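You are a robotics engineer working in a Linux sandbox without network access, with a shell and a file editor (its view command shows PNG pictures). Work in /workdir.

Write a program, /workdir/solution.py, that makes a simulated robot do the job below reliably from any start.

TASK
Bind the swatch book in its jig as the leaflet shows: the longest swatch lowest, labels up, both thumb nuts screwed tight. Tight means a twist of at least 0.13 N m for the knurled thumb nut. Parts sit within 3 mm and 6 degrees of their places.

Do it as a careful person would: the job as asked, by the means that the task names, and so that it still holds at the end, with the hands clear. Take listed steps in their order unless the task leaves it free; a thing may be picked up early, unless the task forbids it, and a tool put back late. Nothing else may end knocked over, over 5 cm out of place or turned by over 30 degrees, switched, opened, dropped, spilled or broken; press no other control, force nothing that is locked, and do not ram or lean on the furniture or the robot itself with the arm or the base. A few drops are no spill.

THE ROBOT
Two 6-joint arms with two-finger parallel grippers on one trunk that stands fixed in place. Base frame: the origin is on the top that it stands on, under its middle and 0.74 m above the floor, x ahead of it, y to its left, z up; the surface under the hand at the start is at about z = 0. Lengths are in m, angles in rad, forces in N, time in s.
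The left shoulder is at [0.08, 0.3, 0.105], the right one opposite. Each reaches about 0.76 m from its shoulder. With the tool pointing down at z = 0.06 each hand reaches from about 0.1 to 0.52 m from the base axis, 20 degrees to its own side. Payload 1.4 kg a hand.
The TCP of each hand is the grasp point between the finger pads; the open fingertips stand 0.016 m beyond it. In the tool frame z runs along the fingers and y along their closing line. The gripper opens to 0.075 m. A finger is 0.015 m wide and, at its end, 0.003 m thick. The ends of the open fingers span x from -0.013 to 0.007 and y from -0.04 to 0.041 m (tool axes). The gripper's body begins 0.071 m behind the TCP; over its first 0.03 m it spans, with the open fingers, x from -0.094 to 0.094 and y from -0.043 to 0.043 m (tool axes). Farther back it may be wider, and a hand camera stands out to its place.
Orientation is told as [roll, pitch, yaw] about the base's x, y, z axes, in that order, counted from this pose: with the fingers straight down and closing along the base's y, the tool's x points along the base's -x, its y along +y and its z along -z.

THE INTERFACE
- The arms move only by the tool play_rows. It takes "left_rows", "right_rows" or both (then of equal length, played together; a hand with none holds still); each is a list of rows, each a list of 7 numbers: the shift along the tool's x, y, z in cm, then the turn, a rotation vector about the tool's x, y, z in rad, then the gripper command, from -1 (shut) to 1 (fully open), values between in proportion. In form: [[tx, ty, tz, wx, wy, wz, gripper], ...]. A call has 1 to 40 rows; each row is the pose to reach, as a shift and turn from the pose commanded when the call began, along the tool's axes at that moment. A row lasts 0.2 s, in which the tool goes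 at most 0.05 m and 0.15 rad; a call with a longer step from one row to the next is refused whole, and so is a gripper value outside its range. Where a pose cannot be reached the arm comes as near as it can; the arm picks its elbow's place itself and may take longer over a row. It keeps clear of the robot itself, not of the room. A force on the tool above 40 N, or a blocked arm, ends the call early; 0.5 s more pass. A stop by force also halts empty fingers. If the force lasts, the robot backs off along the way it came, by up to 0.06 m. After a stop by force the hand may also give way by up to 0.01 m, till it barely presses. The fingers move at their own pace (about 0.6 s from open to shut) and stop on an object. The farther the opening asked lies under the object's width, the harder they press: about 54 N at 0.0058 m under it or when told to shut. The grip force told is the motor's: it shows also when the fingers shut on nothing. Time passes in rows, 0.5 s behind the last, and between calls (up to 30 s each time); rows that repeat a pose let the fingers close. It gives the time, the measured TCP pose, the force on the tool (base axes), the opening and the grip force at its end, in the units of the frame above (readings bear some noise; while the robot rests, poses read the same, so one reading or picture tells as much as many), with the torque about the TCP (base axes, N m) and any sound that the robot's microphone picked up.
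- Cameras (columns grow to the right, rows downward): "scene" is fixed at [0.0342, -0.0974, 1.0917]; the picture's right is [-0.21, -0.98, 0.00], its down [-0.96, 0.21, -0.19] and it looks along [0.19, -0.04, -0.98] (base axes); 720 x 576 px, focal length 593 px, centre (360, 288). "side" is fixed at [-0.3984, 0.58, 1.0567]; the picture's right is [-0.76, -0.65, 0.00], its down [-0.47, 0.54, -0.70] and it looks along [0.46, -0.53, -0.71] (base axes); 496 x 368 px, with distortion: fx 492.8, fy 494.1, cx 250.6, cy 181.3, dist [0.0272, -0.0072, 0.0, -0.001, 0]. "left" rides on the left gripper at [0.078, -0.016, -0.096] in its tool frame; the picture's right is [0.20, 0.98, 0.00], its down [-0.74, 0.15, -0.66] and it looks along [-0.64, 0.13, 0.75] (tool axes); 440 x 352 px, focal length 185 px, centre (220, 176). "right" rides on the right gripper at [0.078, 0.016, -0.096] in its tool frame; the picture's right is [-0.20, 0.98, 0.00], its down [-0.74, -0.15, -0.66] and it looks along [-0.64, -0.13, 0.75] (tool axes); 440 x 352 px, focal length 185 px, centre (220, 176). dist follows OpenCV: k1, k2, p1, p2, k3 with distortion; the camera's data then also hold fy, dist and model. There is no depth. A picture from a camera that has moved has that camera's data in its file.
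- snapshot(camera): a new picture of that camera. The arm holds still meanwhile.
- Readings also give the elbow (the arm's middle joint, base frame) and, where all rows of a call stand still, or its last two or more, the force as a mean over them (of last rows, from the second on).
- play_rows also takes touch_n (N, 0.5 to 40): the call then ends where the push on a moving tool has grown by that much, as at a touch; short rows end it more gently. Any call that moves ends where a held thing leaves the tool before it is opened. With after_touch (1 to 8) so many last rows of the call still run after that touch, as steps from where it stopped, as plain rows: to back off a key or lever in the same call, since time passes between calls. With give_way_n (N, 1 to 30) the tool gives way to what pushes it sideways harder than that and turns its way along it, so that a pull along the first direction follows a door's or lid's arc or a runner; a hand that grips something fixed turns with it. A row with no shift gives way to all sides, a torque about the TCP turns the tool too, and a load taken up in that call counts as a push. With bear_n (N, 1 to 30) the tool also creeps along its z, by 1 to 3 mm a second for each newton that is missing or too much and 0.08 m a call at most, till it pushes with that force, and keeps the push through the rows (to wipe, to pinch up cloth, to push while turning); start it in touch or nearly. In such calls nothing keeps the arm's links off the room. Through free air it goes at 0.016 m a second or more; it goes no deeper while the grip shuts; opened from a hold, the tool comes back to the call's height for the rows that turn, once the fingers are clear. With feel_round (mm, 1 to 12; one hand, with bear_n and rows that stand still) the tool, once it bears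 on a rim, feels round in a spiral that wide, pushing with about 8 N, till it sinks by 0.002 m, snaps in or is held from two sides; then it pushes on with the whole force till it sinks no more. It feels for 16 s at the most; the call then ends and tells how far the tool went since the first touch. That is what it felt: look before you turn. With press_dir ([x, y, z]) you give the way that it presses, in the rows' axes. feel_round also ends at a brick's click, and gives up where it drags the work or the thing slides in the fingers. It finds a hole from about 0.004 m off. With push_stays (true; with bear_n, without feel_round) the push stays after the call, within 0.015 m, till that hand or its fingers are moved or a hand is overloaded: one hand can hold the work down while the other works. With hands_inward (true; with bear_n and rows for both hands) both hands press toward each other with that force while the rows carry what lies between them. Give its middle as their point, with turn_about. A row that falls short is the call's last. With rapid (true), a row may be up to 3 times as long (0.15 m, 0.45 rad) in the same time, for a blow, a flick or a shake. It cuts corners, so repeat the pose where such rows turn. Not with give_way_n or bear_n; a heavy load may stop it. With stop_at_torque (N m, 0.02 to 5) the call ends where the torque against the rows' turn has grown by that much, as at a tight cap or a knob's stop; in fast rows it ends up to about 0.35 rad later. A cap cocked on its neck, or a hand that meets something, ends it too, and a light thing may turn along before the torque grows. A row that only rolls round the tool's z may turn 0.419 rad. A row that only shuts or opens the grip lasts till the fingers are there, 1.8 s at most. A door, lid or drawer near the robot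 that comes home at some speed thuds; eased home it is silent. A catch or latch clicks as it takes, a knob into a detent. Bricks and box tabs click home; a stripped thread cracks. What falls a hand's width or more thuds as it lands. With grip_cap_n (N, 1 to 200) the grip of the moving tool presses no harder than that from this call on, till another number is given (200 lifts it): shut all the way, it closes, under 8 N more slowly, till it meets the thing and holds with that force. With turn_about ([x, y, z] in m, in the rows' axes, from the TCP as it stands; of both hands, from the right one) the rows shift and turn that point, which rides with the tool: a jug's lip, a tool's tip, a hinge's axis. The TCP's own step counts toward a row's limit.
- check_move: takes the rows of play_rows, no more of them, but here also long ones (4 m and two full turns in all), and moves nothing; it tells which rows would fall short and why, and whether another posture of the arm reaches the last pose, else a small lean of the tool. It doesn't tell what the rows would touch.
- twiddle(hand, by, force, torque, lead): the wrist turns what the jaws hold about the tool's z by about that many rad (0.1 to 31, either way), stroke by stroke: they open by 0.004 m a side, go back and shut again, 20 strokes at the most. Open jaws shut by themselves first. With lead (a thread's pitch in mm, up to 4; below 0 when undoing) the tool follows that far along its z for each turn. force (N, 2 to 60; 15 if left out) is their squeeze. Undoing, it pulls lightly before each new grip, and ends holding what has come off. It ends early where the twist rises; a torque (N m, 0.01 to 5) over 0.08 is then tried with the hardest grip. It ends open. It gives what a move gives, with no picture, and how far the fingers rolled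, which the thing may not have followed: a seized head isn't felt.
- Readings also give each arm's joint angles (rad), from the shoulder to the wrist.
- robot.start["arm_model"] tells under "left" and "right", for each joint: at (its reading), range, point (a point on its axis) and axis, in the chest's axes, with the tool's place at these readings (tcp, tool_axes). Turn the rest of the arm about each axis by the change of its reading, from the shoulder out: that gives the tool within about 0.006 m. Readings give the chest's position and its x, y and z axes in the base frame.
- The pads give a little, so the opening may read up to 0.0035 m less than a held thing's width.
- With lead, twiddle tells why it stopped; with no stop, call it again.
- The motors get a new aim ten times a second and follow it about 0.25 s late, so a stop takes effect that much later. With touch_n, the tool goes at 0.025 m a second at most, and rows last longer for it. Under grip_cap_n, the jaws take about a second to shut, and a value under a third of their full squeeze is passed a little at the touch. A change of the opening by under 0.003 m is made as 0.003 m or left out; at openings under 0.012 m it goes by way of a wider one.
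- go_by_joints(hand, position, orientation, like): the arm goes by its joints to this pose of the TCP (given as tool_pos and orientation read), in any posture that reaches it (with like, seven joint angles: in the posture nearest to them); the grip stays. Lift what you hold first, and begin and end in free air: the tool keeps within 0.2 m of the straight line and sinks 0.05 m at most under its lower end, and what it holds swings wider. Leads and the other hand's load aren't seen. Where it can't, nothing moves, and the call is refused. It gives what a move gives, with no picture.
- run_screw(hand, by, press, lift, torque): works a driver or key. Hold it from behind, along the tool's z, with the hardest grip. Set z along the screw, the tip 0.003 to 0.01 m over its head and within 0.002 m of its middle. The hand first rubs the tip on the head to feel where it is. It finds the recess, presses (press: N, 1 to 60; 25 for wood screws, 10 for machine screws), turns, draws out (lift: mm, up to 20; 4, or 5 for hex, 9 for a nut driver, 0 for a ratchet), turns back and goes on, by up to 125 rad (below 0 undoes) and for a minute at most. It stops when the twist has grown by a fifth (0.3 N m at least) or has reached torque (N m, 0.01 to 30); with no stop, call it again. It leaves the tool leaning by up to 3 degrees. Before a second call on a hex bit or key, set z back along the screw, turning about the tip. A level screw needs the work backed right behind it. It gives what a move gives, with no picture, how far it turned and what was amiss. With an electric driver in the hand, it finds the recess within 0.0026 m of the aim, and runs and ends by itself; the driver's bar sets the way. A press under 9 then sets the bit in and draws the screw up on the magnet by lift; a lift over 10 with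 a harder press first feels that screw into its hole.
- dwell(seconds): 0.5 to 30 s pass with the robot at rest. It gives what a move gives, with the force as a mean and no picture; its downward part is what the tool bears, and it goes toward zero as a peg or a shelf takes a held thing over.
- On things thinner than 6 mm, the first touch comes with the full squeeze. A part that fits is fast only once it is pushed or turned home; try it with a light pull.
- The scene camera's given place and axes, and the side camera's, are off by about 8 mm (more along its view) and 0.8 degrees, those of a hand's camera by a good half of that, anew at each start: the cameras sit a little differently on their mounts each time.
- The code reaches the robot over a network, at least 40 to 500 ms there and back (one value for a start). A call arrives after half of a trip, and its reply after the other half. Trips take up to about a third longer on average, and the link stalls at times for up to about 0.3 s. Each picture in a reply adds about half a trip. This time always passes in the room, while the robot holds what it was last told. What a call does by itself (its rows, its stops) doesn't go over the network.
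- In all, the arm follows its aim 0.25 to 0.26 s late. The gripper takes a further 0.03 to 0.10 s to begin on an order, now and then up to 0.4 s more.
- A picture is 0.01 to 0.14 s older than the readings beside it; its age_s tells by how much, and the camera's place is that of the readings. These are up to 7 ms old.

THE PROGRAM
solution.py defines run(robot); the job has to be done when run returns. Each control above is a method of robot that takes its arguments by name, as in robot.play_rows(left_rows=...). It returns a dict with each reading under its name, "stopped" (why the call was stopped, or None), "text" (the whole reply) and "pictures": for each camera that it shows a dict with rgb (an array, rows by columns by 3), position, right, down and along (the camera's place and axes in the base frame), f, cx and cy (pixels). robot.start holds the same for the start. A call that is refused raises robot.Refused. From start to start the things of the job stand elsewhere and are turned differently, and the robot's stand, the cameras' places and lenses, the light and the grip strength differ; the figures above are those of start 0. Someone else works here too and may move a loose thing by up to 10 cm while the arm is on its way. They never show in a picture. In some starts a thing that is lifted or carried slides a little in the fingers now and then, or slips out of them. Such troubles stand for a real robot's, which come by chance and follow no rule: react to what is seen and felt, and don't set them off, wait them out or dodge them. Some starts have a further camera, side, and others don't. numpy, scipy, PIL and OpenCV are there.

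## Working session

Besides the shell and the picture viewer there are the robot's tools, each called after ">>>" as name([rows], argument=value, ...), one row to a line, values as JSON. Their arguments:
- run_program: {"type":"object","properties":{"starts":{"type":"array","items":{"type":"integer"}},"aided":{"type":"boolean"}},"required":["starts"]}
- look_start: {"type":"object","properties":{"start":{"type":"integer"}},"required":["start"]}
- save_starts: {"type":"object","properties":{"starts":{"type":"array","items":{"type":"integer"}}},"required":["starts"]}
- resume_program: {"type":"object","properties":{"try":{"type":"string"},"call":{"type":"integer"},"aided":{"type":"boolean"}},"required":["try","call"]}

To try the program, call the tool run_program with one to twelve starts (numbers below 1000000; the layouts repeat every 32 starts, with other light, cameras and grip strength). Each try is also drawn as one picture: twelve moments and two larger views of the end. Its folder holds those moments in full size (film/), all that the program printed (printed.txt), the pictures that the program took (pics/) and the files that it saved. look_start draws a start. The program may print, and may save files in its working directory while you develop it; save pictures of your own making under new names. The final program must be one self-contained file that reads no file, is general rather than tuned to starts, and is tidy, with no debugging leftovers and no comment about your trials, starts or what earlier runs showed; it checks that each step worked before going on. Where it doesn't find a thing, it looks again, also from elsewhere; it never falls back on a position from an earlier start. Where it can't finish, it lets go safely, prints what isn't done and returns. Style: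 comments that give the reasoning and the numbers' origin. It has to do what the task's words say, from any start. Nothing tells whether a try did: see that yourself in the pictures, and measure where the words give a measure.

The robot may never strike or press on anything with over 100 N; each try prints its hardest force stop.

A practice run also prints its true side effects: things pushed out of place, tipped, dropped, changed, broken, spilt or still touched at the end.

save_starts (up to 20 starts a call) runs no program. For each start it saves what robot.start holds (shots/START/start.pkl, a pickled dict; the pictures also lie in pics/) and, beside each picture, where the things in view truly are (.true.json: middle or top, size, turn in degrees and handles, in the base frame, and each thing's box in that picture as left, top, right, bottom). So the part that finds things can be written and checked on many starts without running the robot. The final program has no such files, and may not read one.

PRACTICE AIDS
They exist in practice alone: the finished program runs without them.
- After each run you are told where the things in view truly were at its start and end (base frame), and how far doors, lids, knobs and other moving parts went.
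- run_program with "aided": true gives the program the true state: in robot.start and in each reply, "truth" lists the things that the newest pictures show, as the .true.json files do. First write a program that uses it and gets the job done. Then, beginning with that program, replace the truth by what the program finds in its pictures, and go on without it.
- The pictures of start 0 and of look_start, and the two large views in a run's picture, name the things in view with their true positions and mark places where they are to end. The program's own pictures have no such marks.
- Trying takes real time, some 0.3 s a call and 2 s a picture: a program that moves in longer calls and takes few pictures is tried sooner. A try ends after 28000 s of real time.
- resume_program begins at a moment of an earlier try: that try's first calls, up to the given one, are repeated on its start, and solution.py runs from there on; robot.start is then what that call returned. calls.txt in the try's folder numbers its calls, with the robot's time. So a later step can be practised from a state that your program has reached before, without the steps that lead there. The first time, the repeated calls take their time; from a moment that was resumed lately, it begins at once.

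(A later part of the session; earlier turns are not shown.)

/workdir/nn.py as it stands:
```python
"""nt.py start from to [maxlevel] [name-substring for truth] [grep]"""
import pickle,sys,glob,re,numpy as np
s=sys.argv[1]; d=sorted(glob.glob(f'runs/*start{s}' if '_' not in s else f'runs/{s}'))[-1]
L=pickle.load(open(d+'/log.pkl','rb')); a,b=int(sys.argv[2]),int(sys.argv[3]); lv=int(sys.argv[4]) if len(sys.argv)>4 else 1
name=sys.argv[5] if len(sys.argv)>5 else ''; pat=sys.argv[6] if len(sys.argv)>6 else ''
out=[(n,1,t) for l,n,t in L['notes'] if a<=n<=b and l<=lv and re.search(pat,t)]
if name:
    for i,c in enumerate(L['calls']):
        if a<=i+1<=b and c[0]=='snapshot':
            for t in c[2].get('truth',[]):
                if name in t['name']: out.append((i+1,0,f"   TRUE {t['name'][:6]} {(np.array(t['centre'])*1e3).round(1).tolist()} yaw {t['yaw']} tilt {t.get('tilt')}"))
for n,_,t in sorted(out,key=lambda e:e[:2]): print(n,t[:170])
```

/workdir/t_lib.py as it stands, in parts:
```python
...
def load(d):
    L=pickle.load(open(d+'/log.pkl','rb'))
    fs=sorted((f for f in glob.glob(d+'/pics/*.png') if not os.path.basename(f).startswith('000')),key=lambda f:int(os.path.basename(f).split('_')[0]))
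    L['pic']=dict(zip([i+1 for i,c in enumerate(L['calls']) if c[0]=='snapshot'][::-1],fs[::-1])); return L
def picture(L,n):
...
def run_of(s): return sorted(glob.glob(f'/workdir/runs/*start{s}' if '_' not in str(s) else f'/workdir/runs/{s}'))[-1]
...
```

```bash
cd /workdir && rm -rf src_033; cp -r src src_033 && cp solution.py sol_033.py; grep -E "^0 [0-9]+ (TROUBLE|CRASH|SHORT|DRAG|POSTURE)" runs/033_*/notes.txt | grep -v start1029 | cut -c10-150; grep -c "^0 [0-9]* MISS" runs/033_*/notes.txt | tr '\n' ' '; python nn.py 033_start1029 380 950 1 "" "strip" | grep -v -E "find" | cut -c1-130 | head -70
```

```text
start1024/notes.txt:0 54 TROUBLE the back board is not to be seen in its place
start1024/notes.txt:0 374 SHORT right 0.05 t: 700.0
start1024/notes.txt:0 375 TROUBLE the right arm was stopped: stopped in row 2 (right hand): the held thing left the tool; the commanded pose 
start1024/notes.txt:0 434 TROUBLE the white swatch is not to be seen in its place
start1025/notes.txt:0 533 TROUBLE the binding strip is not where it was
start1026/notes.txt:0 66 TROUBLE the back board is not to be seen in its place
start1028/notes.txt:0 701 SHORT left 0.02 t: 1372.8
start1028/notes.txt:0 702 TROUBLE the left arm was stopped: stopped in row 4 (left hand): the held thing left the tool; the commanded pose is
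start1028/notes.txt:0 819 SHORT left 1.21 t: 1683.3
start1028/notes.txt:0 820 TROUBLE the left arm was stopped: stopped in row 1 (left hand): the held thing left the tool; the commanded pose is
start1030/notes.txt:0 95 SHORT left 0.18 t: 178.8
start1030/notes.txt:0 96 TROUBLE the left arm was stopped: stopped in row 16 (left hand): the held thing left the tool; the commanded pose is
start1030/notes.txt:0 212 SHORT left 0.20 t: 360.1
start1030/notes.txt:0 213 TROUBLE the left arm was stopped: stopped in row 8 (left hand): the held thing left the tool; the commanded pose is
start1030/notes.txt:0 604 SHORT left 0.03 t: 1043.2
start1030/notes.txt:0 605 TROUBLE the left arm was stopped: stopped in row 6 (left hand): the held thing left the tool; the commanded pose is
start1037/notes.txt:0 403 SHORT right 0.03 t: 722.1
start1037/notes.txt:0 404 TROUBLE the right arm was stopped: stopped in row 6 (right hand): the held thing left the tool; the commanded pose 
start1037/notes.txt:0 491 SHORT right 0.11 t: 900.3
start1037/notes.txt:0 492 TROUBLE the right arm was stopped: stopped in row 7 (right hand): the held thing left the tool; the commanded pose 
start1037/notes.txt:0 515 TROUBLE there is no room for the fingers beside the header card
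start1037/notes.txt:0 519 DRAG header card right [-30.6 -39.6 0.00]
start1037/notes.txt:0 548 TROUBLE there is no room for the fingers beside the header card
start1037/notes.txt:0 552 DRAG header card right [-45.5 -20.6 0.00]
start1037/notes.txt:0 635 SHORT right 0.03 t: 1195.2
start1037/notes.txt:0 636 TROUBLE the right arm was stopped: stopped in row 4 (right hand): the held thing left the tool; the commanded pose 
start1037/notes.txt:0 672 SHORT right 0.02 t: 1274.0
start1037/notes.txt:0 673 TROUBLE the right arm was stopped: stopped in row 5 (right hand): the held thing left the tool; the commanded pose 
start1038/notes.txt:0 632 SHORT right 0.67 t: 1182.5
start1038/notes.txt:0 633 TROUBLE the right arm was stopped: stopped in row 9 (right hand): the held thing left the tool; the commanded pose 
start1038/notes.txt:0 649 SHORT right 0.64 t: 1221.8
start1038/notes.txt:0 650 TROUBLE the right arm was stopped: stopped in row 9 (right hand): the held thing left the tool; the commanded pose 
start1038/notes.txt:0 705 TROUBLE the fingers meet something beside the second thumb nut
start1041/notes.txt:0 393 SHORT left 0.55 t: 619.4
start1041/notes.txt:0 394 TROUBLE the left arm was stopped: stopped in row 10 (left hand): the held thing left the tool; the commanded pose i
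start1041/notes.txt:0 415 TROUBLE the left arm cannot take up the pose
start1041/notes.txt:0 660 TROUBLE the second thumb nut is not where it was
start1041/notes.txt:0 675 TROUBLE the second thumb nut is not where it was
runs/033_start1024/notes.txt:3 runs/033_start1025/notes.txt:14 runs/033_start1026/notes.txt:0 runs/033_start1027/notes.txt:1 runs/033_start1028/notes.txt:0 runs/033_start1029/notes.txt:0 runs/033_start1030/notes.txt:2 runs/033_start1031/notes.txt:0 runs/033_start1032/notes.txt:3 runs/033_start1037/notes.txt:0 runs/033_start1038/notes.txt:0 runs/033_start1041/notes.txt:1 524 PICK binding strip right cost 0.12 G 0.00 -0.00 flip False
545   in place binding strip off [99.0 99.0 99.0 9900.0 9900.0 9900.0]
549 scene scene binding strip 0.73 [385.0 -107.7 7.0] 0.82
549 PICK binding strip right cost 2.6 G 0.00 -0.00 flip False
574   in place binding strip off [99.0 99.0 99.0 9900.0 9900.0 9900.0]
578 scene scene binding strip 0.63 [289.4 10.4 54.1] 1.83
578 PICK binding strip right cost 25.3 G 0.00 -0.00 flip False
584 TROUBLE the binding strip is not where it was
587   in place binding strip off [99.0 99.0 99.0 9900.0 9900.0 9900.0]
591 scene scene binding strip 0.67 [272.8 -11.9 54.1] 2.8
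591 PICK binding strip right cost 0.22 G 0.00 -0.00 flip False
597 TROUBLE the binding strip is not where it was
600   in place binding strip off [99.0 99.0 99.0 9900.0 9900.0 9900.0]
604 scene scene binding strip 0.66 [219.5 -5.3 54.1] 2.7
604 PICK binding strip right cost 0.95 G 0.00 -0.00 flip False
610 TROUBLE the binding strip is not where it was
613   in place binding strip off [99.0 99.0 99.0 9900.0 9900.0 9900.0]
617 scene scene binding strip 0.60 [289.3 10.6 54.1] 1.83
618 PICK binding strip left cost 28.4 G 0.00 0.00 slant False tip False spot [340.0 160.0 0.79]
624 TROUBLE there is no room for the fingers beside the binding strip
628 PICK binding strip left cost 0.24 G -0.00 10.0 slant False tip False spot [340.0 140.0 0.00]
646 TROUBLE the fingers missed the binding strip
652 PICK binding strip left cost 0.70 G -0.00 10.0 slant False tip False spot [340.0 140.0 0.00]
658 TROUBLE the binding strip is not where it was
667   in place binding strip off [99.0 99.0 99.0 9900.0 9900.0 9900.0]
671 scene scene binding strip 0.58 [288.6 12.6 54.1] 1.89
672 PICK binding strip left cost 1.62 G 0.00 0.00 slant False tip False spot [340.0 140.0 0.00]
693 TROUBLE the fingers missed the binding strip
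699 TROUBLE the binding strip is out of reach
705   in place binding strip off [99.0 99.0 99.0 9900.0 9900.0 9900.0]
709 scene scene binding strip 0.60 [275.1 -10.6 54.1] 2.9
709 PICK binding strip right cost 3.6 G -2.1 -10.0 flip False
722 PICK binding strip right cost 4.0 G 0.00 -0.00 flip False
734 TROUBLE the binding strip is not where it was
738   in place binding strip off [99.0 99.0 99.0 9900.0 9900.0 9900.0]
742 scene scene binding strip 0.56 [502.4 476.3 7.0] 1.59
742 scene scene binding strip 0.56 [502.4 476.3 7.0] 1.59
749 scene scene binding strip 0.56 [502.4 476.2 7.0] 1.59
750 scene left arm binding strip 0.52 [155.6 744.6 7.0] 0.53
751 scene right arm binding strip 0.48 [284.3 -450.0 7.0] 2.9
758 scene scene binding strip 0.55 [214.3 -2.8 54.1] 2.7
759 scene left arm binding strip 0.61 [515.7 551.7 7.0] 0.53
768 PICK binding strip left cost 3.6 G 4.1 20.0 slant False tip False spot [340.0 160.0 -2.4]
774 TROUBLE the binding strip is not where it was
785   in place binding strip off [99.0 99.0 99.0 9900.0 9900.0 9900.0]
789 scene scene binding strip 0.68 [502.4 476.4 7.0] 1.59
789 PICK binding strip left cost 0.17 G 0.00 -0.00 flip False
803 TROUBLE the binding strip is not where it was
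807   in place binding strip off [99.0 99.0 99.0 9900.0 9900.0 9900.0]
811 scene scene binding strip 0.66 [507.8 504.9 7.0] 2.2
811 PICK binding strip left cost 3.0 G -4.1 -20.0 flip False
825 TROUBLE the binding strip is not where it was
829   in place binding strip off [99.0 99.0 99.0 9900.0 9900.0 9900.0]
833 scene scene binding strip 0.65 [511.7 451.9 7.0] 1.13
834 PICK binding strip left cost 3.2 G 2.1 10.0 slant False tip False spot [340.0 160.0 -2.4]
840 TROUBLE the binding strip is not where it was
844   in place binding strip off [99.0 99.0 99.0 9900.0 9900.0 9900.0]
848 scene scene binding strip 0.63 [521.0 371.4 7.0] 2.2
848 PICK binding strip left cost 0.46 G -2.1 -10.0 flip False
862 TROUBLE the binding strip is not where it was
866   in place binding strip off [99.0 99.0 99.0 9900.0 9900.0 9900.0]
872 scene scene binding strip 0.64 [515.7 423.8 7.0] 1.16
873 PICK binding strip left cost 3.9 G 4.1 20.0 slant False tip False spot [340.0 160.0 -2.4]
879 TROUBLE the binding strip is not where it was
883   in place binding strip off [99.0 99.0 99.0 9900.0 9900.0 9900.0]
887 scene scene binding strip 0.59 [502.9 476.2 7.0] 1.59
887 PICK binding strip left cost 3.2 G 0.00 -0.00 flip False
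901 TROUBLE the binding strip is not where it was
905   in place binding strip off [99.0 99.0 99.0 9900.0 9900.0 9900.0]
909 scene scene binding strip 0.57 [511.4 451.9 7.0] 1.14
```

```bash
cd /workdir && python nn.py 033_start1029 524 580 1 "strip" "" | cut -c1-150; python - <<'E'
from t_lib import *
L=load(run_of('033_start1029'))
for i in range(536,543): c=L['calls'][i]; print(i+1,c[0],c[2].get('text','')[:200].replace('\n',' | ') if c[0]!='snapshot' else '')
print([n for n in L['pic'] if 524<n<580])
E
```

```text
524    TRUE bindin [400.0, -210.0, 14.0] yaw -90.0 tilt 0
524   find header card score 0.72 0.70 agree 0.77 0.77 off [-1.04 -0.76 -0.87 -0.05 0.75 0.34]
524   in place header card off [-1.04 -0.76 -0.87 -0.05 0.75 0.34]
524   find jig score 0.70 0.63 agree 0.98 0.98 off [-0.20 -0.16 0.14 -0.05 0.45 -0.23]
524   jig True 3.2
524   posts 1.00 2.1 [-0.52 -0.35 -0.00 0.00 -0.00 0.10]
524 PICK binding strip right cost 0.12 G 0.00 -0.00 flip False
527    TRUE bindin [400.0, -210.0, 14.0] yaw -90.0 tilt 0
527   find binding strip score 0.83 0.82 agree 0.83 0.81 off [0.41 -0.42 -0.47 -0.08 -0.60 -0.13]
529    TRUE bindin [400.0, -210.0, 14.0] yaw -90.0 tilt 0
529   find binding strip score 0.81 0.80 agree 0.66 0.82 off [1.83 -0.59 -2.2 -0.04 0.56 0.52]
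531    TRUE bindin [400.0, -210.0, 14.0] yaw -90.0 tilt 0
531   find binding strip score 0.79 0.77 agree 0.54 0.55 off [2.4 -0.63 -2.6 -0.18 1.56 -0.33]
531   trim [-0.27 -0.01 -0.27 -0.07] h 11.5
533   down, short -1.61
534   shut 17.3 21.3
535    TRUE bindin [400.0, -210.0, 14.0] yaw -90.0 tilt 0
535   find binding strip score 0.72 0.69 agree 0.83 0.49 off [1.40 -0.19 -1.41 -0.18 1.23 0.16]
535   held [-1.80 -0.05 12.6] [-0.35 1.16 -0.11] 3.2
538 SHORT right 0.19 t: 981.5
left_tool_pos: [-0.2086, 0.5748, 0.1572]
left_orientation: [-0.005, -0.201, 2.354]
left_ft_force: [0.2, 0.6, 0.3]
left_wrist_torque: [-0.02, 
539 TROUBLE the right arm was stopped: stopped in row 9 (right hand): the held thing left the tool; the commanded pose is now the measured one
545    TRUE bindin [391.0, -108.0, 14.0] yaw 136.0 tilt 180
545   find binding strip score 0.32 0.31 agree 0.18 0.15 off [-0.04 -0.62 -0.35 0.28 1.41 0.56]
545   in place binding strip off [99.0 99.0 99.0 9900.0 9900.0 9900.0]
549    TRUE bindin [391.0, -108.0, 14.0] yaw 136.0 tilt 180
549 scene scene binding strip 0.73 [385.0 -107.7 7.0] 0.82
549 PICK binding strip right cost 2.6 G 0.00 -0.00 flip False
555    TRUE bindin [391.0, -108.0, 14.0] yaw 136.0 tilt 180
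555   find binding strip score 0.79 0.77 agree 0.86 0.92 off [2.1 1.59 2.2 -1.39 -6.3 0.25]
555   find binding strip score 0.79 0.77 agree 0.92 0.84 off [1.69 1.39 2.7 -9.8 -4.7 -0.10]
557    TRUE bindin [391.0, -108.0, 14.0] yaw 136.0 tilt 180
557   find binding strip score 0.79 0.76 agree 0.61 0.61 off [0.54 -0.54 -0.39 -0.13 -1.07 0.58]
557   find binding strip score 0.79 0.76 agree 0.69 0.72 off [2.6 -0.85 -3.9 4.3 -5.5 0.61]
559    TRUE bindin [391.0, -108.0, 14.0] yaw 136.0 tilt 180
559   find binding strip score 0.77 0.74 agree 0.61 0.53 off [1.51 -0.07 -2.1 -3.5 -1.80 -0.02]
559   find binding strip score 0.77 0.74 agree 0.81 0.76 off [2.4 -0.42 -3.2 -8.2 -3.1 -0.37]
559   trim [-1.95 2.7 -1.95 3.0] h 13.0
560   trim [0.54 -0.56 0.54 -0.23] h 13.1
561    TRUE bindin [391.0, -108.0, 14.0] yaw 136.0 tilt 180
561   find binding strip score 0.77 0.72 agree 0.81 0.75 off [0.92 0.43 -0.22 -0.31 -0.60 0.24]
561   find binding strip score 0.77 0.72 agree 0.79 0.57 off [1.25 0.25 -0.35 -8.0 -1.75 -0.31]
561   trim [0.31 -0.88 0.31 -0.55] h 12.8
563   down, short 3.0
564   shut 17.3 21.7
565    TRUE bindin [392.0, -104.0, 12.0] yaw 133.0 tilt 159
565   find binding strip score 0.75 0.74 agree 0.44 0.58 off [-6.0 -0.36 -0.79 0.04 -0.86 -0.02]
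565   slid 48.4
565   held [7.7 -0.33 17.9] [4.5 0.12 -0.04] 4.5
567 SHORT right 0.03 t: 1045.5
left_tool_pos: [-0.2089, 0.5746, 0.1575]
left_orientation: [-0.005, -0.201, 2.354]
left_ft_force: [0.7, -0.5, 0.7]
left_wrist_torque: [-0.02
568 TROUBLE the right arm was stopped: stopped in row 5 (right hand): the held thing left the tool; the commanded pose is now the measured one
574    TRUE bindin [408.0, -104.0, 13.0] yaw 77.0 tilt 90
574   find binding strip score 0.32 0.31 agree 0.19 0.11 off [-0.50 -0.23 -0.23 -0.25 -0.55 -0.23]
574   in place binding strip off [99.0 99.0 99.0 9900.0 9900.0 9900.0]
578    TRUE bindin [408.0, -104.0, 13.0] yaw 77.0 tilt 90
578 scene scene binding strip 0.63 [289.4 10.4 54.1] 1.83
578 PICK binding strip right cost 25.3 G 0.00 -0.00 flip False
537 play_rows t: 978.4 | left_tool_pos: [-0.2085, 0.5749, 0.1572] | left_orientation: [-0.007, -0.201, 2.355] | left_ft_force: [1.0, -0.3, -0.1] | left_wrist_torque: [-0.08, -0.01, 0.01] | left_opening: 0.0691 | left_grasp_for
538 play_rows t: 981.5 | left_tool_pos: [-0.2086, 0.5748, 0.1572] | left_orientation: [-0.005, -0.201, 2.354] | left_ft_force: [0.2, 0.6, 0.3] | left_wrist_torque: [-0.02, -0.01, 0.0] | left_opening: 0.0691 | left_grasp_force:
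539 go_by_joints t: 982.3 | left_tool_pos: [-0.2086, 0.5748, 0.1572] | left_orientation: [-0.005, -0.201, 2.354] | left_ft_force: [0.3, 0.5, -1.1] | left_wrist_torque: [-0.01, 0.0, -0.01] | left_opening: 0.0691 | left_grasp_force
540 play_rows t: 983.7 | left_tool_pos: [-0.2086, 0.5748, 0.1572] | left_orientation: [-0.005, -0.201, 2.354] | left_ft_force: [-0.2, -0.1, 0.8] | left_mean force: [0.05, -0.16, -0.24] | left_wrist_torque: [0.03, 0.02, -0.01
541 play_rows t: 985.0 | left_tool_pos: [-0.2086, 0.5748, 0.1572] | left_orientation: [-0.005, -0.201, 2.354] | left_ft_force: [0.7, 0.4, -0.3] | left_mean force: [0.22, -0.13, -0.15] | left_wrist_torque: [-0.01, -0.02, 0.0]
542 play_rows t: 986.2 | left_tool_pos: [-0.2086, 0.5748, 0.1572] | left_orientation: [-0.005, -0.201, 2.354] | left_ft_force: [0.4, -0.6, 0.5] | left_mean force: [0.33, -0.17, -0.17] | left_wrist_torque: [-0.02, 0.03, 0.0] | 
543 play_rows t: 987.9 | left_tool_pos: [-0.2086, 0.5748, 0.1572] | left_orientation: [-0.005, -0.201, 2.354] | left_ft_force: [0.6, -0.5, -0.5] | left_wrist_torque: [-0.02, -0.03, -0.01] | left_opening: 0.0691 | left_grasp_fo
[578, 574, 565, 561, 559, 557, 555, 549, 545, 535, 531, 529, 527]
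```

```bash
cd /workdir && ls && wc -l src/*.py solution.py && ls runs | tail -20
```

```text
build.py
cases
crop.py
data.py
e1.py
e2.py
e3.py
ev_0.pkl
ev_1.pkl
got22.pkl
missq.pkl
mont.py
nn.py
o1.txt
o2.txt
old
ortho.py
pics
prof.txt
replay.py
runs
shots
show.py
sol_019.py
sol_020.py
sol_024.py
sol_030.py
sol_031.py
sol_033.py
solution.py
src
src_019
src_020
src_024
src_030
src_031
src_033
start0
story.py
sub.py
t_dither.py
t_enter.py
t_enter2.py
t_ev.py
t_flip.py
t_held.py
t_ink.py
t_j.py
t_lag.py
t_layouts.py
t_leaf.py
t_leaf2.py
t_leaf3.py
t_lib.py
t_lystat.py
t_missq.py
t_near.py
t_near2.py
t_nut.py
t_nut2.py
t_nutcol.py
t_nutdepth.py
t_one.py
t_pin.py
t_plan.py
t_post.py
t_post2.py
t_print.py
t_prof.py
t_reach.py
t_route.py
t_route2.py
t_scene.py
t_self.py
t_self2.py
t_self3.py
t_self4.py
t_shots.py
t_spot.py
t_strip.py
t_tilt.py
t_tilt2.py
t_tint.py
t_touch.py
t_twist.py
t_wb.py
t_white.py
t_wl2.py
t_wl3.py
t_wlabel.py
tints.pkl
v
vm.py
vw.py
white.pkl
x_dither.py
x_flip.py
x_fric.py
x_nut.py
x_nut2.py
x_self.py
zoom.py
   240 src/arm.py
   125 src/base.py
    75 src/belief.py
    66 src/collect.py
    57 src/dev.py
   378 src/eyes.py
   766 src/job.py
   448 src/parts.py
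   124 src/room.py
   124 src/view.py
  2337 solution.py
  4740 total
031_start19
031_start236
031_start239
031_start246
031_start267
031_start298
031_start94
032_start1004
033_start1024
033_start1025
033_start1026
033_start1027
033_start1028
033_start1029
033_start1030
033_start1031
033_start1032
033_start1037
033_start1038
033_start1041
```

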